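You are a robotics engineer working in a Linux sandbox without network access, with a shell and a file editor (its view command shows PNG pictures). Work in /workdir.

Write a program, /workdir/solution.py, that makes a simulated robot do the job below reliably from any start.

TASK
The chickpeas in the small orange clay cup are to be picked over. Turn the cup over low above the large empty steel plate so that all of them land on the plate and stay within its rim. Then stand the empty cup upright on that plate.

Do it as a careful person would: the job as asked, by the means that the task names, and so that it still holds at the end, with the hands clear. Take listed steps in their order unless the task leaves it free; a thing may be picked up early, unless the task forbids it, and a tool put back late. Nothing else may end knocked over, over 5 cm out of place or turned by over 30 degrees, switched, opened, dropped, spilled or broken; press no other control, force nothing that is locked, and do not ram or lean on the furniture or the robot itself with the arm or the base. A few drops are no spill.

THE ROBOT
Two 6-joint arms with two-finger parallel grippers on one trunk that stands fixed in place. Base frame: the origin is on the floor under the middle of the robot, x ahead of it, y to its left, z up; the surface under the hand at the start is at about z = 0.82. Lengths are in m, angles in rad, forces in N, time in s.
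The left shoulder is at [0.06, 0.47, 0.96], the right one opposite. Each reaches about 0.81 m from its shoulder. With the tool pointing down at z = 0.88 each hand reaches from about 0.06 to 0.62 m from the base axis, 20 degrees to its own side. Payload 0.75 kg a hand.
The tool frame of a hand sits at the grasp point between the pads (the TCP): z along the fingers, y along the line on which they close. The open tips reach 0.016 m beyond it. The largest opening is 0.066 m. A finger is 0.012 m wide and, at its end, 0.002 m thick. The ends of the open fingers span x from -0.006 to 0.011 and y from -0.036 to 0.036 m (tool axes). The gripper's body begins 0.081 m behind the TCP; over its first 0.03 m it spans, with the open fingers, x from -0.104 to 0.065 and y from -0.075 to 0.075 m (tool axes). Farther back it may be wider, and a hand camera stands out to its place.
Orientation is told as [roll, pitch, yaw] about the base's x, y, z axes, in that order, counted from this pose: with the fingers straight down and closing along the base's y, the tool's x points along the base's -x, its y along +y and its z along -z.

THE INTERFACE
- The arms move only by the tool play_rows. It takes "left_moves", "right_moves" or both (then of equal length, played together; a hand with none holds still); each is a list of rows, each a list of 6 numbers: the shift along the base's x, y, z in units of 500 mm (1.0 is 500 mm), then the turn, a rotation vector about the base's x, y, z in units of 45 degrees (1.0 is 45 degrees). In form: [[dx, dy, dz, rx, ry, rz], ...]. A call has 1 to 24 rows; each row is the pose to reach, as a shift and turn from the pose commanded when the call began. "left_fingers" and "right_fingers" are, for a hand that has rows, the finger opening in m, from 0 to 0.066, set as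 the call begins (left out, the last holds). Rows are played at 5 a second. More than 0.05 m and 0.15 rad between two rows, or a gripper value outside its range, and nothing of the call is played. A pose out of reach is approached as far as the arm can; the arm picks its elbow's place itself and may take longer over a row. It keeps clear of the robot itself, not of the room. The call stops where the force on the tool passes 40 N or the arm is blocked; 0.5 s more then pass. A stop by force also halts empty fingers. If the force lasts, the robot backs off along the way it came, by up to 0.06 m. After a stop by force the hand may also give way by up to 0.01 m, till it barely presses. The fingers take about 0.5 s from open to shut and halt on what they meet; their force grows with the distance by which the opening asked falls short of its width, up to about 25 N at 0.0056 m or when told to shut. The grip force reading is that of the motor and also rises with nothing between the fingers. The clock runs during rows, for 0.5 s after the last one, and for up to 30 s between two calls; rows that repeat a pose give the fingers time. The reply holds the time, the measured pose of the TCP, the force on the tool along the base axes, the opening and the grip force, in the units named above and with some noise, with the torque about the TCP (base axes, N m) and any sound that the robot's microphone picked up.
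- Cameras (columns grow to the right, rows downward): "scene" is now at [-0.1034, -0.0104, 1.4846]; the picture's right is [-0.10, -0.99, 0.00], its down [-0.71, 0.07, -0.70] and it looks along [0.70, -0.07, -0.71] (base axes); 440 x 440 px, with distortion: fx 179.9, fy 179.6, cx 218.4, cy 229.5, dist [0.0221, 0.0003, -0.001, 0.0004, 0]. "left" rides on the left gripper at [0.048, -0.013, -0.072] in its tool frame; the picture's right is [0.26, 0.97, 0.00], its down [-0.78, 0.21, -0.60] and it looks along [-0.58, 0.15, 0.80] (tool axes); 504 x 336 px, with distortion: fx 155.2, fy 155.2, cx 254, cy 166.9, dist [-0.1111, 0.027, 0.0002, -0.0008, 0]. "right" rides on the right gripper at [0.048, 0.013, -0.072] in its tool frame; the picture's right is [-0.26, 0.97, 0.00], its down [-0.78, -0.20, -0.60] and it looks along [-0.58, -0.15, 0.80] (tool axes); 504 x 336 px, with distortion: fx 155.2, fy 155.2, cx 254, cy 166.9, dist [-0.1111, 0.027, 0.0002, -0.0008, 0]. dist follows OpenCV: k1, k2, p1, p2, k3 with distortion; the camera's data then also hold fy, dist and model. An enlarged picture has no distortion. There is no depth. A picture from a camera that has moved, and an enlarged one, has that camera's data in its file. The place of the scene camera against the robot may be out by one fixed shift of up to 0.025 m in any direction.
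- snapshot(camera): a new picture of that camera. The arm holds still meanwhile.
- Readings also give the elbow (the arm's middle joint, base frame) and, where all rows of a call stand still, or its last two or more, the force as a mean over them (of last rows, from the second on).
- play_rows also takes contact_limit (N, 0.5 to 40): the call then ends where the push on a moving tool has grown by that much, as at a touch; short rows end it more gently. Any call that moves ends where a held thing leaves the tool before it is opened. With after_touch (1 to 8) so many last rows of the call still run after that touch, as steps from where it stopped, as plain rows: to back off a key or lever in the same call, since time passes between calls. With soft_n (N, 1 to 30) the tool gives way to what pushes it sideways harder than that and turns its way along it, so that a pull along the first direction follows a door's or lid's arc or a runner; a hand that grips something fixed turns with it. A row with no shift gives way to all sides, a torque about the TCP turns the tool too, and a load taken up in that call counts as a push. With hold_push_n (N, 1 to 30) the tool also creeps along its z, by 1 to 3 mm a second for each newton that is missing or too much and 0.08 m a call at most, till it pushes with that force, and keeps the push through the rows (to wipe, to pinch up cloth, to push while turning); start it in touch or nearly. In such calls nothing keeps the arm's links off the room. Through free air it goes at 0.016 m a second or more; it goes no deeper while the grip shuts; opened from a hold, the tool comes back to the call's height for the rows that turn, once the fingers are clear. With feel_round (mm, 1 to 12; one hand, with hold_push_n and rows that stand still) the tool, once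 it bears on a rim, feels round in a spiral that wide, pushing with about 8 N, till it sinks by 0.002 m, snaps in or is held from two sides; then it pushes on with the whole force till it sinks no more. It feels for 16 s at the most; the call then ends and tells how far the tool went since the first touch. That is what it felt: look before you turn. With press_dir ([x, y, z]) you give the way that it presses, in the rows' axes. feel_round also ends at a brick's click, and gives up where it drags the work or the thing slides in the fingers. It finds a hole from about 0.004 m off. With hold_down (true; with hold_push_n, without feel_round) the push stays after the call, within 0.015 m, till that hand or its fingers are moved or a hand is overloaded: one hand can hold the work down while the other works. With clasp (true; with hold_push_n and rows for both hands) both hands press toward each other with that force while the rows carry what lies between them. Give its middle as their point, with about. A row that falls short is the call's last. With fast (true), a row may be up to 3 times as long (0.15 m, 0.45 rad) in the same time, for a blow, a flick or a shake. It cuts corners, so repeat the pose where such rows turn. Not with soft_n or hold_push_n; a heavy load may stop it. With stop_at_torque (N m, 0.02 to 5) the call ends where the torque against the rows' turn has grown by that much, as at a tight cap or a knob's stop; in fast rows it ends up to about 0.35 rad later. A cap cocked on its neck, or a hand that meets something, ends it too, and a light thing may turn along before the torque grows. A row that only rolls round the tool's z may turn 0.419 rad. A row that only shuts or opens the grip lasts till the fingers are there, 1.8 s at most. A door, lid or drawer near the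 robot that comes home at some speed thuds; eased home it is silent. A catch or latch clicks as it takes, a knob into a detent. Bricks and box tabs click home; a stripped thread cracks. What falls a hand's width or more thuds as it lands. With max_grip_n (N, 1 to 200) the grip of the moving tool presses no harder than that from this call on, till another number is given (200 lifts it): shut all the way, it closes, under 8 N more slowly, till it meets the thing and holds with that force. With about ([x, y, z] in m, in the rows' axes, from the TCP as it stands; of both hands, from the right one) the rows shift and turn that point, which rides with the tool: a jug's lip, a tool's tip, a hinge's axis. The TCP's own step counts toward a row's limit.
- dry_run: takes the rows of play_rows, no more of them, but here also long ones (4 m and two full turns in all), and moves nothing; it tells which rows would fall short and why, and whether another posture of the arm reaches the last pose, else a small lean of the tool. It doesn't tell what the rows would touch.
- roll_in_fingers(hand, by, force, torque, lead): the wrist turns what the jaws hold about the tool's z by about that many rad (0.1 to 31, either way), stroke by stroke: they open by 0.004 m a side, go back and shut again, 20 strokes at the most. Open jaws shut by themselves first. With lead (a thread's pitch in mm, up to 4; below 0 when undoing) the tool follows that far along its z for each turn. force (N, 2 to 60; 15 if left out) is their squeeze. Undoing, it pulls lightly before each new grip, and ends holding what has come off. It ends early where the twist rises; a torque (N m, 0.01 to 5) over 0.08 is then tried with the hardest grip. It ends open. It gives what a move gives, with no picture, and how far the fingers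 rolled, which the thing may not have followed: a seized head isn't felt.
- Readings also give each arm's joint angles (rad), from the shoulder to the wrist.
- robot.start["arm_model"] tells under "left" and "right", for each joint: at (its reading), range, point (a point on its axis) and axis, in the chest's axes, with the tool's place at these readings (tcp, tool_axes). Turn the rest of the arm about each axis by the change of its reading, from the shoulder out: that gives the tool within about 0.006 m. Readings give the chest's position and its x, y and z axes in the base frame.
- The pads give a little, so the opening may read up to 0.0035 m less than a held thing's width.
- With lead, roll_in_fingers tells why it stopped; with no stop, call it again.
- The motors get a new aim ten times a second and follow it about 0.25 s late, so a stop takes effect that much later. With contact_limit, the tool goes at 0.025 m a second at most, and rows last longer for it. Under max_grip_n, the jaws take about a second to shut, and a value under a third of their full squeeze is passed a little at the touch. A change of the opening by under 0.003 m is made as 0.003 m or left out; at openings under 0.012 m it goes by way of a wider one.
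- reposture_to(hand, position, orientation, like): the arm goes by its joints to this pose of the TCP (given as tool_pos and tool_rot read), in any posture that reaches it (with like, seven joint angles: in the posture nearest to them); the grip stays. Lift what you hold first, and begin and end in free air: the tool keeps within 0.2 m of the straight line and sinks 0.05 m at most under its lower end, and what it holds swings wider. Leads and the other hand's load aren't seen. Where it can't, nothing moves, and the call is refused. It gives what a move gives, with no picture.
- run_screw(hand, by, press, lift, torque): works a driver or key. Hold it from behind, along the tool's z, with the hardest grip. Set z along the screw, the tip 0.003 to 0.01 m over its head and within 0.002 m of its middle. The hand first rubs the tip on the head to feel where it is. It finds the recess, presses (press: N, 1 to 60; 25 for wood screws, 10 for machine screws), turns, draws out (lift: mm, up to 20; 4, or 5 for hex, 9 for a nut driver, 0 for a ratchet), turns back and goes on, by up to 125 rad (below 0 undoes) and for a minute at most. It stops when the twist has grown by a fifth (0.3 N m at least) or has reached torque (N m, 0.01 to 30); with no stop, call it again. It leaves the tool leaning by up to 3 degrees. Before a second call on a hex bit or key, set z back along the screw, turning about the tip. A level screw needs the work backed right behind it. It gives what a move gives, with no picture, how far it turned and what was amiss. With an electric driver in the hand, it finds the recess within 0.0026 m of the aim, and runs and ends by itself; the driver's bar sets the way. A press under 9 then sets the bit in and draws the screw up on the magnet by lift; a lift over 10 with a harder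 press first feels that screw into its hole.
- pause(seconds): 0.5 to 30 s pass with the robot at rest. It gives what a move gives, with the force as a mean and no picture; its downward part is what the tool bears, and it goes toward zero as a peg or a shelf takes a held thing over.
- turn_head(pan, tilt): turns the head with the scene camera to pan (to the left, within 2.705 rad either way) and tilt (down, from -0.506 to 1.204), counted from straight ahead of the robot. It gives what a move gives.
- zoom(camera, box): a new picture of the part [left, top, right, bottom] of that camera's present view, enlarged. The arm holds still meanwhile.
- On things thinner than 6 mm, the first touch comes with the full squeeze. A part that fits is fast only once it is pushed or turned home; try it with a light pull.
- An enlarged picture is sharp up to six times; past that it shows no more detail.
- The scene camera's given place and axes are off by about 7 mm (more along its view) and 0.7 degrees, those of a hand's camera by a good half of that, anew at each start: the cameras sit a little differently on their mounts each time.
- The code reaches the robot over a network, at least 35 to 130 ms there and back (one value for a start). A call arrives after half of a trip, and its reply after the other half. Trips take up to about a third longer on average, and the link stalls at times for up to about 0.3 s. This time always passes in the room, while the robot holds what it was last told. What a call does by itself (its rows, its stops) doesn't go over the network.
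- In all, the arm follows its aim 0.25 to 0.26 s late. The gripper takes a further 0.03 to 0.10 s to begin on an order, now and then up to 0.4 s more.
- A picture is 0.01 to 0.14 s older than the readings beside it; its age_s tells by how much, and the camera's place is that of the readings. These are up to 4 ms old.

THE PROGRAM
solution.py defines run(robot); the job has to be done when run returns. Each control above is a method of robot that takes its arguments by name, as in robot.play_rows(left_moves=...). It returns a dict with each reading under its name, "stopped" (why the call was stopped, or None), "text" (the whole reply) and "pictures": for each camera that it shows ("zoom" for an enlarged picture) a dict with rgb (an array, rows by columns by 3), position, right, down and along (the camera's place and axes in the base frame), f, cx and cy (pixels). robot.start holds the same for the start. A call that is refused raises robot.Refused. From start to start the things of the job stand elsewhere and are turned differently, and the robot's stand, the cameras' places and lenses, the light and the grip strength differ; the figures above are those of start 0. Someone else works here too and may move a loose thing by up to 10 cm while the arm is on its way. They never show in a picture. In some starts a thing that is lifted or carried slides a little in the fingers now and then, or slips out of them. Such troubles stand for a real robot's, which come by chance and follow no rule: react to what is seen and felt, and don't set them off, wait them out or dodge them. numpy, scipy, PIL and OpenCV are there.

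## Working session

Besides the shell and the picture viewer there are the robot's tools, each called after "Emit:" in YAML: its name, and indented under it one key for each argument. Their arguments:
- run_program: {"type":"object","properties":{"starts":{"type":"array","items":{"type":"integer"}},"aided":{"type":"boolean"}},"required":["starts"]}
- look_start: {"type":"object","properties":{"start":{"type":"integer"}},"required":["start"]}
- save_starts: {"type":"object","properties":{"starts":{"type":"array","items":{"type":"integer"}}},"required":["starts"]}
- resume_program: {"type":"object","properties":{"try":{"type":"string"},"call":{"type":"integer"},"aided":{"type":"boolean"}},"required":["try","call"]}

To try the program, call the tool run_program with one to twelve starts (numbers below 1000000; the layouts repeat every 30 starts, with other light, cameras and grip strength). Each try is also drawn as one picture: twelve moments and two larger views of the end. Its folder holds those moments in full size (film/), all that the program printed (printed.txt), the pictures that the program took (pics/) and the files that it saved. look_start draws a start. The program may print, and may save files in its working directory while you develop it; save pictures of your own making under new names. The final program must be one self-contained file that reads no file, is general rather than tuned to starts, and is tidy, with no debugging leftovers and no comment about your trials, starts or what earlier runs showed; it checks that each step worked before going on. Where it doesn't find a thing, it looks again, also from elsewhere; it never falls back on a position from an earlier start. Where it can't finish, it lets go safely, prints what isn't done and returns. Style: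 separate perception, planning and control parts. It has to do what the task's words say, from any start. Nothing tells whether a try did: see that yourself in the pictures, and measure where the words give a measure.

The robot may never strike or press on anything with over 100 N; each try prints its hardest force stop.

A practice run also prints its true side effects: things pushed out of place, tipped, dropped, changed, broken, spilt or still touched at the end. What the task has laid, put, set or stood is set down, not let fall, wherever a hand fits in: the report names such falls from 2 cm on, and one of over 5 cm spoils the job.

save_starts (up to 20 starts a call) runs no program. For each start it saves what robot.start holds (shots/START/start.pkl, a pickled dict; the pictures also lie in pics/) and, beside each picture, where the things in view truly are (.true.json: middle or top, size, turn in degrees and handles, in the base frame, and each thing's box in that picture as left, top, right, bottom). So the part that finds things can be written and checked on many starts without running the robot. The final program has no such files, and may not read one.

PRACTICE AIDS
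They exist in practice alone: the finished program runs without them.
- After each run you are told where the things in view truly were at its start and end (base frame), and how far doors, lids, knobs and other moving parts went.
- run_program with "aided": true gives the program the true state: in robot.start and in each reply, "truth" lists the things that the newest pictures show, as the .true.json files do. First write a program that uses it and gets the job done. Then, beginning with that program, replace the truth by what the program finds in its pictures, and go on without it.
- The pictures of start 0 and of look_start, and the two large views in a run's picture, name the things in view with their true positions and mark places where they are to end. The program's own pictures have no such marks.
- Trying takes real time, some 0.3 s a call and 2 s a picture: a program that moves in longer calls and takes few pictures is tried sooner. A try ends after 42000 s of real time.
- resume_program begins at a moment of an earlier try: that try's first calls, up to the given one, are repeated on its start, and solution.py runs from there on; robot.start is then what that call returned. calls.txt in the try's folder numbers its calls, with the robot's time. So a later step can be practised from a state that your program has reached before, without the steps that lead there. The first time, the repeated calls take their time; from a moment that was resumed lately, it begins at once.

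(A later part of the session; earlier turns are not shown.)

```bash
cd /workdir && cat src/f_job.py dev/tail.py
```

```text
# ----------------------------------------------------------------------- the job

class Job:
    ATTEMPTS = 6

    def __init__(self, robot):
        self.scene = SceneCamera(robot)
        self.arms = [Arm(robot, side) for side in ("right", "left")]
        self.cameras = {arm: HandCamera(robot, arm) for arm in self.arms}
        self.plate = self.cup = self.clutter = None
        self.grip = None  # the cup's pose in the tool's axes while it is held
        self.poured = False

    @property
    def camera(self):
        return self.cameras[self.arm]

    def do(self):
        """Work from fresh looks until the job is done; gives what is left undone."""
        for _ in range(self.ATTEMPTS):
            try:
                self.survey()
                if self.attempt():
                    return []
            except Setback as setback:
                print("Setback:", setback)
                self.let_go()
        return ["standing the cup on the plate"] + ["pouring the chickpeas"] * (not self.poured)

    def attempt(self):
        pours = {arm: plan_pour(arm.kinematics, self.plate, USUAL_GRIP) for arm in self.arms}
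        pours = {arm: pour for arm, pour in pours.items() if pour}
        if not pours:
            raise Setback("the plate is out of reach")
        options = []
        for arm, (cost, poses) in pours.items():
            grasp = plan_grasp(arm.kinematics, self.cup, self.plate, self.clutter, poses[0])
            if grasp:
                options.append((cost + grasp[0], arm, poses[0]))
        if not options:
            taker = min(pours, key=lambda arm: pours[arm][0])
            self.hand_over(taker, pours[taker][1][0])
            return False
        _, self.arm, onward = cheapest(options)
        by_head, sighting = self.look_at_plate()
        self.pick_up(onward)
        self.tie_scene_to_hand(by_head, sighting)
        if not self.poured:
            self.pour()
        self.stand_on_plate()
        return self.inspect()

    def survey(self):
        for arm in self.arms:
            arm.park()
        self.plate, self.cup = self.scene.survey()
        self.clutter = self.scene.clutter_round(self.cup, self.cup, self.plate)

    def move_to_view(self, thing, choices):
        pose = viewing_pose(self.arm.kinematics, thing, choices)
        if pose is None:
            raise Setback(f"the {self.arm.side} hand cannot get a view")
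        self.arm.move(pose, step=0.04)

    def look_at_plate(self):
        """Where the head's camera alone puts the plate, and the hand's sighting of it."""
        self.move_to_view(self.plate, PLATE_VIEWS)
        self.camera.check_mount()
        self.plate = self.scene.plate_now(self.plate)
        by_head, sighting = self.plate - self.scene.shift, self.camera.sight_plate(self.plate)
        self.tie_scene_to_hand(by_head, sighting)
        return by_head, sighting

    def tie_scene_to_hand(self, by_head, sighting):
        shift = at_height(self.camera.pose_in(sighting)[0] - by_head - self.scene.shift, 0.0)
        self.scene.shift += shift
        self.clutter.view.pose = shifted(self.clutter.view.pose, shift)
        self.plate = self.plate + shift
        if self.grip is None:
            self.cup = self.cup + shift

    def pick_up(self, onward):
        arm, camera = self.arm, self.camera
        ground = PLATE_FLOOR_Z if apart(self.cup, self.plate) < PLATE_RADIUS else COUNTER_Z
        self.move_to_view(self.cup, CUP_VIEWS)
        camera.check_mount()
        self.cup = camera.standing_cup(self.cup, 0.03, ground)
        grasp = plan_grasp(arm.kinematics, self.cup, self.plate, self.clutter, onward)
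        if grasp is None:
            raise Setback(f"the cup is out of the {arm.side} arm's reach")
        heading = grasp[1]
        arm.move(*approach_poses(self.cup, heading)[:2])
        if not camera.check_mount():
            raise Setback("the hand camera does not see the fingers")
        self.cup = camera.standing_cup(self.cup, 0.02, ground)
        arm.move(approach_poses(self.cup, heading)[2], step=0.015)
        self.cup = camera.standing_cup(self.cup, 0.012, ground)
        for stand_off in (*STAND_OFFS[1:], 0.0):
            for _ in range(3):
                arm.move(grasp_pose(self.cup, heading, stand_off), step=0.007)
                self.cup = camera.standing_cup(self.cup, 0.012)
                off = about_z(-heading) @ (arm.pose[0] - grasp_pose(self.cup, heading, stand_off)[0])
                if (np.abs(off) < (0.004, 0.002, 0.004)).all():
                    break
        self.grip = compose(inverse(arm.pose), (self.cup, np.eye(3)))
        arm.set_fingers(0.0)
        self.check_grip()
        arm.reach(holding_pose(self.grip, at_height(self.cup, CARRY_Z), heading), step=0.012,
                  within=0.006)
        self.check_grip()

    def holds_cup(self):
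        return self.grip is not None and 0.035 < self.arm.gap < 0.064

    def check_grip(self):
        if not self.holds_cup():
            raise Setback("the fingers do not hold the cup")
        self.grip = self.camera.held_cup(self.grip)

    def hand_over(self, taker, onward):
        """Bring the cup with one arm to where the other, which reaches the plate, can take it."""
        self.arm = next(arm for arm in self.arms if arm is not taker)
        between = self.scene.clutter_round(0.7 * self.cup + 0.3 * self.plate, self.cup, self.plate)
        plan = plan_handover(self.arm.kinematics, taker.kinematics, self.cup, self.plate, between,
                             onward)
        if plan is None:
            raise Setback("no arm reaches both the cup and the plate")
        _, foot, heading = plan
        self.pick_up(grasp_pose(at_height(foot, CARRY_Z), heading))
        self.set_down(foot, heading)

    def pour(self):
        arm = self.arm
        self.plate = self.scene.plate_now(self.plate)
        for _ in range(4):
            plan = plan_pour(arm.kinematics, self.plate, self.grip, arm.pose)
            if plan is None:
                raise Setback(f"the plate is out of the {arm.side} arm's reach")
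            poses, aimed_at = plan[1], self.plate
            arm.reach(poses[0], step=0.018)
            self.check_grip()
            self.plate = self.scene.plate_now(self.plate)
            if apart(self.plate, aimed_at) < 0.01:
                break
        arm.reach(*poses[1:7])
        arm.move(*poses[7:13], angle_step=0.07)
        arm.move(*poses[13:], angle_step=0.07)
        self.check_grip()
        self.poured = tilt_of(arm.pose[1] @ self.grip[1]) > np.radians(120)
        arm.move(*poses[-2:11:-1], *[(at_height(p, max(p[2], poses[0][0][2])), axes)
                                      for p, axes in poses[11::-1]])
        self.check_grip()

    def stand_on_plate(self):
        arm = self.arm
        arm.move(aside_pose(arm.kinematics, self.grip, self.plate, arm.heading))
        self.plate = self.scene.plate_now(self.plate)
        peas = self.scene.peas_on(self.plate)
        self.check_grip()
        plan = plan_stand(arm.kinematics, self.plate, peas, self.grip, arm.pose)
        if plan is None:
            raise Setback("no free part of the plate is in reach")
        self.set_down(*plan[1:])

    def set_down(self, foot, heading):
        arm = self.arm
        arm.move(holding_pose(self.grip, at_height(foot, CARRY_Z), heading))
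        self.check_grip()
        arm.reach(holding_pose(self.grip, foot + UP * 0.012, heading), step=0.01)
        arm.lower_onto(holding_pose(self.grip, foot, heading))
        self.cup = compose(arm.pose, self.grip)[0]
        arm.set_fingers(OPEN)
        self.grip = None
        arm.back_off()

    def inspect(self):
        """Is the cup upright on the plate, and empty?"""
        fit = self.camera.cup(self.cup, 0.02, tilt_doubt=0.15)[1]
        if fit is None or tilt_of(fit.pose[1]) > np.radians(8):
            raise Setback("the cup does not stand upright")
        self.arm.move(approach_poses(self.cup, self.arm.heading)[0])
        for arm in sorted(self.arms, key=lambda arm: arm is not self.arm):
            pose = viewing_pose(arm.kinematics, self.cup, INSIDE_VIEWS)
            if pose:
                arm.move(pose, step=0.04)
                self.poured = not self.cameras[arm].sees_peas_in_cup(self.cup)
                arm.park()
                break
            arm.park()
        self.scene.peas_on(self.scene.plate_now(self.plate))
        return self.poured

    def let_go(self):
        """Get the hand empty and clear."""
        try:
            if self.holds_cup():
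                self.set_down(self.cup, self.arm.heading)
            elif self.arm.pose[0][2] < COUNTER_Z + 0.15:
                self.arm.set_fingers(OPEN)
                self.grip = None
                self.arm.back_off()
        except Setback as setback:
            print("Setback:", setback)


def run(robot):
    undone = Job(robot).do()
    print("Not done: " + ", ".join(undone) if undone else "Done.")


# ---- development logging
import pickle, traceback, functools, time
LOG=[]; LINES=[]
np.set_printoptions(suppress=True,linewidth=220,precision=1)
def say(*a): LINES.append(f'[{len(LOG)-1}] '+' '.join(str(x) for x in a))
class Spy:
    def __init__(s,r): s._r=r; s.start=r.start; s.Refused=r.Refused; LOG.append(('start',{},r.start))
    def __getattr__(s,n):
        def f(**k):
            r=getattr(s._r,n)(**k); LOG.append((n,k,r))
            if r.get('stopped') or r.get('sound') or 'sound' in r['text'].lower() or 'heard' in r['text'].lower(): say('   !!',n,r.get('stopped'),[l for l in r['text'].split('\n') if 'sound' in l.lower() or 'heard' in l.lower()])
            return r
        return f
def wrap(owner,name,post):
    g=globals(); orig=g.get(name) if owner is None else getattr(owner,name,None)
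    if orig is None: return
    @functools.wraps(orig)
    def f(*a,**k):
        t=time.process_time(); r=orig(*a,**k); post(r,time.process_time()-t,*a,**k); return r
    if owner is None: g[name]=f
    else: setattr(owner,name,f)
def tnow(): return next((r['t'] for n,k,r in LOG[::-1] if 't' in r),0)
def _mv(r,t,s,*poses,**k):
    e=(s.pose[0]-poses[-1][0])*1000; h=s.heading
    F=next(r for n,k,r in LOG[::-1] if 'left_tool_pos' in r)
    say(f'  move t={tnow()}',s.side,np.round(s.pose[0]*1000),'err(f,l,z)',np.array([e@level(h),e@level(h+np.pi/2),e[2]]),'ang',np.degrees(turn_between(poses[-1][1],s.pose[1])),'bend %.2f str %.3f'%(s.joints[4],s.kinematics.stretch(s.pose)),'gap',s.gap,'F',F[s.side+'_wrist_force'],'lag2',s.lag[:,1]*1000)
wrap(Arm,'move',_mv)
def _fit(r,t,v,*a,**k): say('    fit',None if r is None else ('%.2f'%r.support,np.round(r.pose[0]*1000,1),'tilt %.1f'%np.degrees(tilt_of(r.pose[1]))),'%.1fs'%t); FITS.append((len(LOG)-1,v.pose,r))
FITS=[]
wrap(None,'find_cup',_fit); wrap(None,'find_plate',_fit)
wrap(None,'find_mount',lambda r,t,v,n: say('  mount',r and (r[0]-n[0])*1000))
wrap(None,'fit_joint_offsets',lambda r,t,*a: say('  offsets',np.degrees(r[0]),'misfit %.2f'%(r[1]*1000)))
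def _held(r,t,s,g):
    ax=r[1][:,2]; mid=placed(r,UP*GRASP_HEIGHT); u=USUAL_GRIP[1]
    say('  HELD t=%s'%tnow(),'mid(f,l,up)',mid@u*1000,'pitch %.1f side %.1f'%(np.degrees(np.arctan2(-ax[2],-ax[0])),np.degrees(ax[1])),'gap',s.arm.gap)
wrap(HandCamera,'held_cup',_held)
wrap(None,'plan_grasp',lambda r,t,k,*a,**kw: say(' plan_grasp',k.shoulder[1],r and np.round(r[:2],2).tolist(),'%.1fs'%t))
wrap(None,'plan_pour',lambda r,t,k,p,*a,**kw: say(' plan_pour',k.shoulder[1],r and ('%.2f'%r[0],(r[1][0][0]-p)*1000,'%.2f'%bearing(r[1][0][1][:,2])),'%.1fs'%t))
wrap(None,'plan_stand',lambda r,t,k,p,peas,*a,**kw: say(' plan_stand',len(peas),r and ('%.2f'%r[0],(r[1]-p)*1000,'%.2f'%r[2],'room %.0f'%(apart(peas,r[1]).min(initial=1)*1000-18)),'%.1fs'%t))
def _step(name):
    orig=getattr(Job,name)
    def f(s,*a,**k): say('==',name,'t=%s'%tnow()); return orig(s,*a,**k)
    setattr(Job,name,f)
for _n,_f in list(vars(Job).items()):
    if callable(_f) and not _n.startswith('_') and _n not in('check_grip',): _step(_n)
_init=Setback.__init__
def _sb(s,*a): say('SETBACK',*a); _init(s,*a)
Setback.__init__=_sb
_run=run
def run(robot):
    try: _run(Spy(robot))
    except Exception: say(traceback.format_exc()); print(traceback.format_exc()[-600:])
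    finally:
        say('end t=%s'%tnow())
        open('trace.txt','w').write('\n'.join(LINES)+'\n')
        pickle.dump((LOG,[(i,p,f and (f.pose,f.edges.pixels,f.support)) for i,p,f in FITS]),open('log.pkl','wb'))
LAGS=[]
_play=Arm.play
def _pl(s,commands,**k):
    j0=s.joints; _play(s,commands,**k); LAGS.append((s.side,j0,s.joints,s.command,s.way.copy(),s.gap,len(LOG)-1))
Arm.play=_pl
_run2=run
def run(robot):
    try: _run2(robot)
    finally: pickle.dump(LAGS,open('lags.pkl','wb'))
```

```bash
cd /workdir && cat src/b_view.py src/c_hand.py
```

```text
# -------------------------------------------------------------------- perception

class View:
    """A picture and its camera."""

    def __init__(self, picture):
        self.rgb = picture["rgb"].astype(np.float32)
        self.pose = (np.array(picture["position"], float),
                     np.c_[picture["right"], picture["down"], picture["along"]].astype(float))
        self.focal = np.array([picture["f"], picture.get("fy", picture["f"])], float)
        self.centre = np.array([picture["cx"], picture["cy"]], float)
        self.radial = picture["dist"][:2] if picture.get("dist") is not None else (0.0, 0.0)
        self.size = np.array(self.rgb.shape[1::-1])

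    def seen_from(self, pose):
        view = copy.copy(self)
        view.pose = pose
        return view

    def project(self, points):
        local = (points - self.pose[0]) @ self.pose[1]
        plane = local[..., :2] / np.maximum(local[..., 2:], 1e-3)
        square = np.minimum((plane ** 2).sum(-1, keepdims=True), 4.0)
        plane = plane * (1 + self.radial[0] * square + self.radial[1] * square ** 2)
        return self.centre + self.focal * plane

    def pixels_per_m(self, point):
        return self.focal[0] / max((point - self.pose[0]) @ self.pose[1][:, 2], 0.03)

    def holds(self, pixels):
        return ((pixels > 1) & (pixels < self.size - 2)).all(-1)

    def box_round(self, points):
        """The part of the picture that holds the points, or None if they are outside it."""
        pixels = self.project(points)
        low = np.clip(pixels.min(0), 0, self.size).astype(int)
        high = np.clip(pixels.max(0) + 1, 0, self.size).astype(int)
        return [*low.tolist(), *high.tolist()] if (high - low).min() >= 12 else None

    def brightness(self):
        return self.rgb.mean(-1)

    def redness(self):
        """About 0.2 on the clay, lit or shaded, and about 0 on anything grey."""
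        rgb = blurred(self.rgb, 0.8)
        return (rgb[..., 0] - rgb[..., 1]) / (rgb.sum(-1) + 60)


def blurred(image, sigma):
    return cv2.GaussianBlur(image, (0, 0), sigma)


def sample(image, pixels):
    return ndimage.map_coordinates(image, [pixels[..., 1], pixels[..., 0]], order=1,
                                   mode="nearest")


def normals_of(tangents):
    normals = np.c_[tangents[:, 1], -tangents[:, 0]]
    return normals / (np.linalg.norm(normals, axis=1, keepdims=True) + 1e-9)


def convex_outline(view, pose, corners, count=72):
    """Points of a convex body, in its own axes, spread evenly along its silhouette,
    and the silhouette's outward normals in the picture."""
    pixels = view.project(placed(pose, corners))
    hull = cv2.convexHull(pixels.astype(np.float32), returnPoints=False)[:, 0]
    hull = np.r_[hull, hull[0]]
    sides = np.diff(pixels[hull], axis=0)
    run = np.r_[0, np.cumsum(np.linalg.norm(sides, axis=1))]
    where = (np.arange(count) + 0.5) / count * run[-1]
    side = np.clip(np.searchsorted(run, where) - 1, 0, len(sides) - 1)
    share = ((where - run[side]) / (np.diff(run)[side] + 1e-9))[:, None]
    points = corners[hull[side]] * (1 - share) + corners[hull[side + 1]] * share
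    return points, normals_of(sides[side])


@dataclass
class Edges:
    """Model points with the edges that were found for them in a picture."""
    points: np.ndarray
    normals: np.ndarray
    pixels: np.ndarray

    def misfit(self, view, pose):
        """How far each point lies from its edge, in m at the point's distance."""
        points = placed(pose, self.points)
        off = ((view.project(points) - self.pixels) * self.normals).sum(1)
        return off / view.pixels_per_m(points.mean(0))

    def only(self, keep):
        return Edges(self.points[keep], self.normals[keep], self.pixels[keep])


def find_edges(view, image, pose, outline, reach, least):
    """Along each normal of an outline, the steepest fall of the image within reach."""
    points, normals = outline
    pixels = view.project(placed(pose, points))
    reach = max(2.5, reach * view.pixels_per_m(placed(pose, points).mean(0)))
    steps = span(reach + 1.5, 0.5)
    profile = sample(image, pixels[:, None] + steps[:, None] * normals[:, None])
    fall, steps = profile[:, :-6] - profile[:, 6:], steps[3:-3]
    rows = np.arange(len(points))
    best = np.clip((fall * (1 - 0.4 * (steps / reach) ** 2)).argmax(1), 1, len(steps) - 2)
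    before, peak, after = (fall[rows, best + k] for k in (-1, 0, 1))
    fine = np.clip((after - before) / (2 * np.maximum(2 * peak - before - after, 1e-9)), -1, 1)
    found = pixels + (steps[best] + 0.5 * fine)[:, None] * normals
    return Edges(points, normals, found).only((peak > least) & view.holds(found))


@dataclass
class Fit:
    pose: tuple
    edges: Edges
    support: float  # the share of the outline that lies on edges


def fit_outline(view, image, outline_at, pose, leeway, reaches, least, grain=0.0004):
    """Shift and turn a model until its outline lies on the edges of an image.
    The leeway is how far it may be expected to go: along x, y, z and about x, y, z."""
    def moved(change):
        change = change * leeway
        return pose[0] + change[:3], pose[1] @ turn(change[3:])

    leeway, change = np.array(leeway), np.zeros(6)
    grain = max(grain, 0.5 / view.pixels_per_m(pose[0]))
    for reach in reaches:
        outline = outline_at(view, moved(change))
        edges = find_edges(view, image, moved(change), outline, reach, least)
        if len(edges.points) < 8:
            return Fit(moved(change), edges, 0.0)
        scale = max(grain, reach / 5)

        def residuals(trial):
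            off = edges.misfit(view, moved(trial)) / scale
            return np.r_[np.sign(off) * np.sqrt(np.log1p(off ** 2)), trial]

        change = least_squares(residuals, change, max_nfev=25).x
    edges = edges.only(np.abs(edges.misfit(view, moved(change))) < 2.5 * grain)
    return Fit(moved(change), edges, len(edges.points) / len(outline[0]))


CUP_CORNERS = np.concatenate([circle(radius, z, 48) for z, radius in CUP_PROFILE])
CUP_MIDDLE = UP * CUP_HEIGHT * 0.55


def cup_outline(view, pose):
    return convex_outline(view, pose, CUP_CORNERS)


def cup_likeness(view, redness, feet, axes):
    """For each place of the foot: how much redder it is inside the outline than outside."""
    middle = np.median(feet, axis=0)
    spokes = (cup_outline(view, (middle, axes))[0][::2] - CUP_MIDDLE) @ axes.T
    swing = bearing((feet - view.pose[0]).T) - bearing(middle - view.pose[0])
    spokes = np.einsum("nij,kj->nki", turn(np.outer(swing, UP)), spokes)
    centres = (feet + axes @ CUP_MIDDLE)[:, None]
    inner, outer = (view.project(centres + k * spokes) for k in (0.82, 1.2))
    contrast = np.clip(sample(redness, inner) - sample(redness, outer), -0.05, 0.12)
    return (contrast * view.holds(inner)).mean(1)


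def find_cup(view, feet, leeway, axes):
    """The cup's fit near the likeliest of the given places of its foot, or None."""
    feet = feet[view.holds(view.project(feet + axes @ CUP_MIDDLE))]
    if not len(feet):
        return None
    redness = view.redness()
    likeness = cup_likeness(view, redness, feet, axes)
    if likeness.max() < 0.04:
        return None
    fit = fit_outline(view, redness, cup_outline, (feet[likeness.argmax()], axes), leeway,
                      (0.008, 0.005, 0.003, 0.0015), least=0.012)
    return fit if fit.support > 0.5 else None


PLATE_RIM = circle(PLATE_RADIUS, 0.0, 96)


def plate_outline(view, pose):
    return convex_outline(view, pose, PLATE_RIM, 120)


def rim_likeness(view, shade, centres):
    """For each centre: how well the picture shows a brighter disc with the rim's edge."""
    rim = PLATE_RIM[::2]
    inner, outer = (view.project(centres[:, None] + k * rim) for k in (0.965, 1.035))
    contrast = np.clip(sample(shade, inner) - sample(shade, outer), -0.1, 0.25)
    return (contrast * view.holds(outer)).mean(1)


def find_plate(view, centres, leeway):
    """The fit of the large plate's rim near the likeliest of the centres, or None."""
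    shade = np.log(blurred(view.brightness(), 0.7) + 20)
    wall = 0.009 * view.pixels_per_m(np.median(centres, axis=0))
    filled = cv2.morphologyEx(shade, cv2.MORPH_CLOSE, disc(wall))  # hides the dark inner wall
    likeness = rim_likeness(view, filled, centres)
    if likeness.max() < 0.06:
        return None
    pose = (centres[likeness.argmax()], np.eye(3))
    for image, reaches in ((filled, (0.008, 0.005)), (shade, (0.003, 0.002))):
        fit = fit_outline(view, image, plate_outline, pose, leeway, reaches, 0.06, grain=0.0006)
        pose = fit.pose
    return fit if fit.support > 0.35 else None


def find_peas(view, plate):
    """Points on the plate that are covered by something warmer in colour than the steel."""
    points = lattice(span(PLATE_RADIUS, 0.002), span(PLATE_RADIUS, 0.002), [0.0])
    points = points[apart(points, np.zeros(2)) < PLATE_FLOOR_RADIUS]
    points = points + at_height(plate, PLATE_FLOOR_Z + PEA_SIZE / 2)
    rgb = blurred(view.rgb, 0.001 * view.pixels_per_m(plate))
    warmth = sample((rgb[..., 0] - rgb[..., 2]) / (rgb.sum(-1) + 60), view.project(points))
    return points[warmth > np.median(warmth) + 0.06]


class Clutter:
    """Where a picture shows something other than the bare, speckled counter."""

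    def __init__(self, view, middle, known):
        self.view, self.scale = view, view.pixels_per_m(middle)
        shade = np.log(view.brightness() + 15)
        mm = self.scale / 1000
        grain = np.abs(blurred(shade, mm) - blurred(shade, 3 * mm))
        grain = blurred(ndimage.median_filter(grain, int(11 * mm) | 1), 2 * mm)
        usual = np.median(grain[(grain > 0.016) & (grain < 0.06)])
        bare = ((grain > 0.55 * usual) & (grain < 2 * usual)).astype(np.uint8)
        bare = cv2.morphologyEx(bare, cv2.MORPH_OPEN, disc(7 * mm))
        bare = cv2.morphologyEx(bare, cv2.MORPH_CLOSE, disc(3 * mm))
        labels, _ = ndimage.label(bare)
        bare = bare.astype(bool) & (np.bincount(labels.ravel())[labels] > (60 * mm) ** 2)
        self.bare = bare
        before_counter = ~np.logical_or.accumulate(bare[::-1], axis=0)[::-1] & bare.any(0)
        explained = np.zeros(bare.shape, np.uint8)
        for corners in known:
            hull = cv2.convexHull(view.project(corners).astype(np.int32))
            cv2.fillConvexPoly(explained, hull, 1)
        free = bare | before_counter | cv2.dilate(explained, disc(11 * mm))
        free = cv2.morphologyEx(free, cv2.MORPH_CLOSE, disc(8 * mm)).astype(bool)
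        self.room = (ndimage.distance_transform_edt(free)
                     - ndimage.distance_transform_edt(~free)) / self.scale

    def clearance(self, points):
        """How far each point appears from the nearest unknown thing."""
        return sample(self.room, self.view.project(points))

    def is_bare(self, points):
        pixels = self.view.project(points)
        return (self.view.holds(pixels) & sample(self.bare, pixels)).all()


def disc(radius):
    size = 2 * int(round(radius)) + 1
    return cv2.getStructuringElement(cv2.MORPH_ELLIPSE, (size, size))


FINGER_EDGES = np.array([  # an open finger's silhouette from the hand camera, in tool axes
    [[0.018, 0.0526, -0.031], [0.008, 0.036, 0.015]],
    [[0.008, 0.033, 0.015], [-0.001, 0.033, 0.015]],
    [[-0.001, 0.033, 0.015], [-0.0167, 0.037, -0.031]]])


def finger_outline(view, pose):
    points, normals = [], []
    for side in (1, -1):
        for (first, last), count in zip(FINGER_EDGES * [1, side, 1], (14, 5, 14)):
            along = np.linspace(first, last, count + 2)
            pixels = view.project(placed(pose, along))
            points.append(along[1:-1])
            normals.append(-side * normals_of(pixels[2:] - pixels[:-2]))
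    return np.concatenate(points), np.concatenate(normals)


def find_mount(views, nominal):
    """The camera's true pose on the tool, from the open fingers in pictures with
    different backgrounds, or None."""
    view = views[0].seen_from(nominal)
    shade = np.mean([np.log(blurred(each.brightness(), 0.6) + 15) for each in views], axis=0)
    points, normals = finger_outline(view, (np.zeros(3), np.eye(3)))
    shifts = lattice(*[span(0.0135, 0.0015)] * 3)
    pixels = view.project(points + shifts[:, None])
    contrast = sample(shade, pixels + 2.5 * normals) - sample(shade, pixels - 2.5 * normals)
    best = shifts[np.clip(contrast, -0.2, 0.5).mean(1).argmax()]
    fit = fit_outline(view, -shade, finger_outline, (best, np.eye(3)), [0.004] * 3 + [0.005] * 3,
                      (0.003, 0.002, 0.001), least=0.08)
    return compose(inverse(fit.pose), nominal) if fit.support > 0.6 else None


@dataclass
class Sighting:
    """An upright thing of known height as a hand camera saw it."""
    view: View
    joints: np.ndarray
    fit: Fit
    place: tuple  # roughly where it stands; the same for all sightings until it is moved


def fit_joint_offsets(kinematics, mount, sightings):
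    """The offsets of the joint readings that make the sightings agree, and the worst
    misfit that is left."""
    doubt = np.radians([0.3, 1.0, 1.0, 2.0, 2.0, 1.5])
    places = sorted({each.place for each in sightings})

    def misfits(trial):
        for each in sightings:
            camera = compose(kinematics.pose(each.joints + trial[:6] * doubt), mount)
            shift = trial[6:].reshape(-1, 2)[places.index(each.place)] * 0.01
            yield each.fit.edges.misfit(each.view.seen_from(camera),
                                        (each.place + at_height(shift, 0.0), np.eye(3)))

    best = least_squares(lambda trial: np.r_[np.concatenate([*misfits(trial)]) / 0.003, trial[:6]],
                         np.zeros(6 + 2 * len(places))).x
    return best[:6] * doubt, max(np.sqrt(np.mean(each ** 2)) for each in misfits(best))


class SceneCamera:
    """The head's camera.  Its shift brings what it sees into the frame of a hand."""

    GAZES = ((0.0, 0.88), (0.0, 1.05), (0.45, 0.8), (-0.45, 0.8))  # (pan, tilt)

    def __init__(self, robot):
        self.robot = robot
        self.whole = None
        self.shift = np.zeros(3)

    def aim(self, pan, tilt):
        self.robot.turn_head(pan=pan, tilt=tilt)
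        self.whole = View(self.robot.snapshot(camera="scene")["pictures"]["scene"])

    def close_up(self, middle, radius, height):
        points = middle + np.r_[circle(radius, 0.0), circle(radius, height)]
        box = self.whole.box_round(points - self.shift)
        if box is None:
            raise Setback("the place to look at is outside the head's view")
        view = View(self.robot.zoom(camera="scene", box=box)["pictures"]["zoom"])
        return view.seen_from(shifted(view.pose, self.shift))

    def survey(self):
        """The middle of the plate's rim and the cup's foot, wherever they are."""
        for gaze in self.GAZES:
            self.aim(*gaze)
            view = self.close_up(np.array([0.48, 0.48 * np.sin(gaze[0]), COUNTER_Z]), 0.46, 0.0)
            places = lattice(np.arange(0.2, 0.76, 0.007), span(0.62, 0.007), [0.0])
            plate = find_plate(view, places + UP * PLATE_RIM_Z, (0.02, 0.02, 0.02, 0, 0, 0))
            plate = plate and self.plate_near(plate.pose[0], 0.02, height_doubt=0.03)
            if plate is None:
                continue
            rise = UP * (PLATE_RIM_Z - plate[2])
            self.shift += rise
            cup = find_cup(view.seen_from(shifted(view.pose, rise)), places + UP * COUNTER_Z,
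                           (0.02, 0.02, 0.003, 0.02, 0.02, 0), np.eye(3))
            cup = cup and self.cup_near(cup.pose[0])
            if cup is not None:
                return plate + rise, cup
        raise Setback("the large plate and an upright cup are not both to be seen")

    def plate_near(self, guess, doubt, height_doubt=0.0):
        view = self.close_up(guess, PLATE_RADIUS + doubt + 0.01, 0.0)
        centres = guess + lattice(span(doubt, 0.005), span(doubt, 0.005), span(height_doubt, 0.015))
        fit = find_plate(view, centres, (0.02, 0.02, height_doubt, 0, 0, 0))
        return fit and fit.pose[0]

    def cup_near(self, guess):
        view = self.close_up(guess, 0.11, CUP_HEIGHT)
        fit = find_cup(view, guess + lattice(span(0.03, 0.005), span(0.03, 0.005), [0.0]),
                       (0.02, 0.02, 0.003, 0.02, 0.02, 0), np.eye(3))
        return fit and fit.pose[0]

    def plate_now(self, last):
        """The plate where it was last seen or, if it has been moved, round about."""
        rough = self.plate_near(last, 0.13)
        plate = None if rough is None else self.plate_near(rough, 0.02)
        if plate is None:
            raise Setback("the plate is not to be seen")
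        return plate

    def peas_on(self, plate):
        return find_peas(self.close_up(plate, PLATE_RADIUS + 0.01, 0.0), plate)

    def clutter_round(self, middle, cup, plate):
        return Clutter(self.close_up(at_height(middle, COUNTER_Z), 0.22, 0.0), middle,
                       [cup + CUP_CORNERS, plate + PLATE_RIM, plate + PLATE_RIM - UP * 0.015])


class HandCamera:
    """An arm's camera.  It finds its own mount, and the arm's offsets from what it sees."""

    def __init__(self, robot, arm):
        self.robot, self.arm = robot, arm
        self.whole = View(robot.start["pictures"][arm.side])
        self.nominal = self.mount = compose(inverse(arm.pose), self.whole.pose)
        self.finger_views = [self.whole]
        self.sightings = []

    @property
    def pose(self):
        return compose(self.arm.pose, self.mount)

    def picture(self):
        view = View(self.robot.snapshot(camera=self.arm.side)["pictures"][self.arm.side])
        return view.seen_from(self.pose)

    def close_up(self, points):
        box = self.whole.seen_from(self.pose).box_round(points)
        if box is None:
            return self.picture()
        view = View(self.robot.zoom(camera=self.arm.side, box=box)["pictures"]["zoom"])
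        return view.seen_from(self.pose)

    def check_mount(self):
        """Look at the open fingers once more; tells whether they are found."""
        self.finger_views.append(self.picture())
        mount = find_mount(self.finger_views, self.nominal)
        self.mount = mount or self.mount
        return mount is not None

    def calibrate(self, view, fit, height):
        """Learn from a thing that is known to stand upright at a height."""
        own = tuple(at_height(fit.pose[0], height))
        earlier = [each.place for each in self.sightings[-1:] if apart(each.place, own) < 0.04]
        for place in earlier + [own]:
            sighting = Sighting(view, self.arm.joints, fit, place)
            offsets, misfit = fit_joint_offsets(self.arm.kinematics, self.mount,
                                                self.sightings + [sighting])
            if misfit < (0.003 if place is own else 0.0015):
                self.sightings.append(sighting)
                self.arm.offsets = offsets
                break
        return sighting

    def pose_in(self, sighting):
        """The pose of a sighted thing by all that has been learnt since."""
        tool = self.arm.kinematics.pose(sighting.joints + self.arm.offsets)
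        seen = compose(inverse(sighting.view.pose), sighting.fit.pose)
        return compose(compose(tool, self.mount), seen)

    def sight_plate(self, guess):
        view = self.close_up(guess + circle(PLATE_RADIUS + 0.06, 0.0))
        centres = guess + lattice(span(0.06, 0.005), span(0.06, 0.005), span(0.02, 0.01))
        fit = find_plate(view, centres, (0.02, 0.02, 0.02, 0.04, 0.04, 0))
        if fit is None:
            raise Setback("the hand camera does not see the plate")
        return self.calibrate(view, fit, PLATE_RIM_Z)

    def cup(self, guess, doubt, axes=np.eye(3), tilt_doubt=0.05):
        """A close-up and the cup's fit in it, or None for the fit."""
        radius = CUP_RADIUS + doubt + 0.006
        view = self.close_up(placed((guess, axes), np.r_[circle(radius, -0.015),
                                                         circle(radius, CUP_HEIGHT + 0.015)]))
        step = min(doubt / 4, 0.007)
        feet = guess + lattice(span(doubt, step), span(doubt, step), span(0.016, 0.008))
        return view, find_cup(view, feet, (0.02, 0.02, 0.02, tilt_doubt, tilt_doubt, 0), axes)

    def standing_cup(self, guess, doubt, ground=None):
        """The foot of the cup near the guess or, if it has been moved, round about.
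        With the height of its ground given, the sighting also serves to calibrate."""
        view, fit = self.cup(guess, doubt)
        if fit is None:
            view, fit = self.cup(guess, 0.13)
            if fit is not None:
                view, fit = self.cup(fit.pose[0], 0.02)
        if fit is None:
            raise Setback("the hand camera does not see the cup")
        pose = fit.pose if ground is None else self.pose_in(self.calibrate(view, fit, ground))
        return placed(pose, CUP_MIDDLE) - CUP_MIDDLE

    def sees_peas_in_cup(self, guess):
        """Looking down into the cup: is there anything paler than clay on its bottom?"""
        view, fit = self.cup(guess, 0.04, tilt_doubt=0.02)
        if fit is None:
            raise Setback("the hand camera does not see the cup")
        self.close_up(placed(fit.pose, circle(CUP_RADIUS, CUP_HEIGHT)))
        return False

    def held_cup(self, grip):
        """The cup's pose in the tool's axes, given what it was last."""
        foot, axes = compose(self.arm.pose, grip)
        fit = self.cup(foot, 0.012, axes, tilt_doubt=0.2)[1]
        if fit is None:
            raise Setback("the cup is not to be seen between the fingers")
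        return compose(inverse(self.arm.pose), fit.pose)
```

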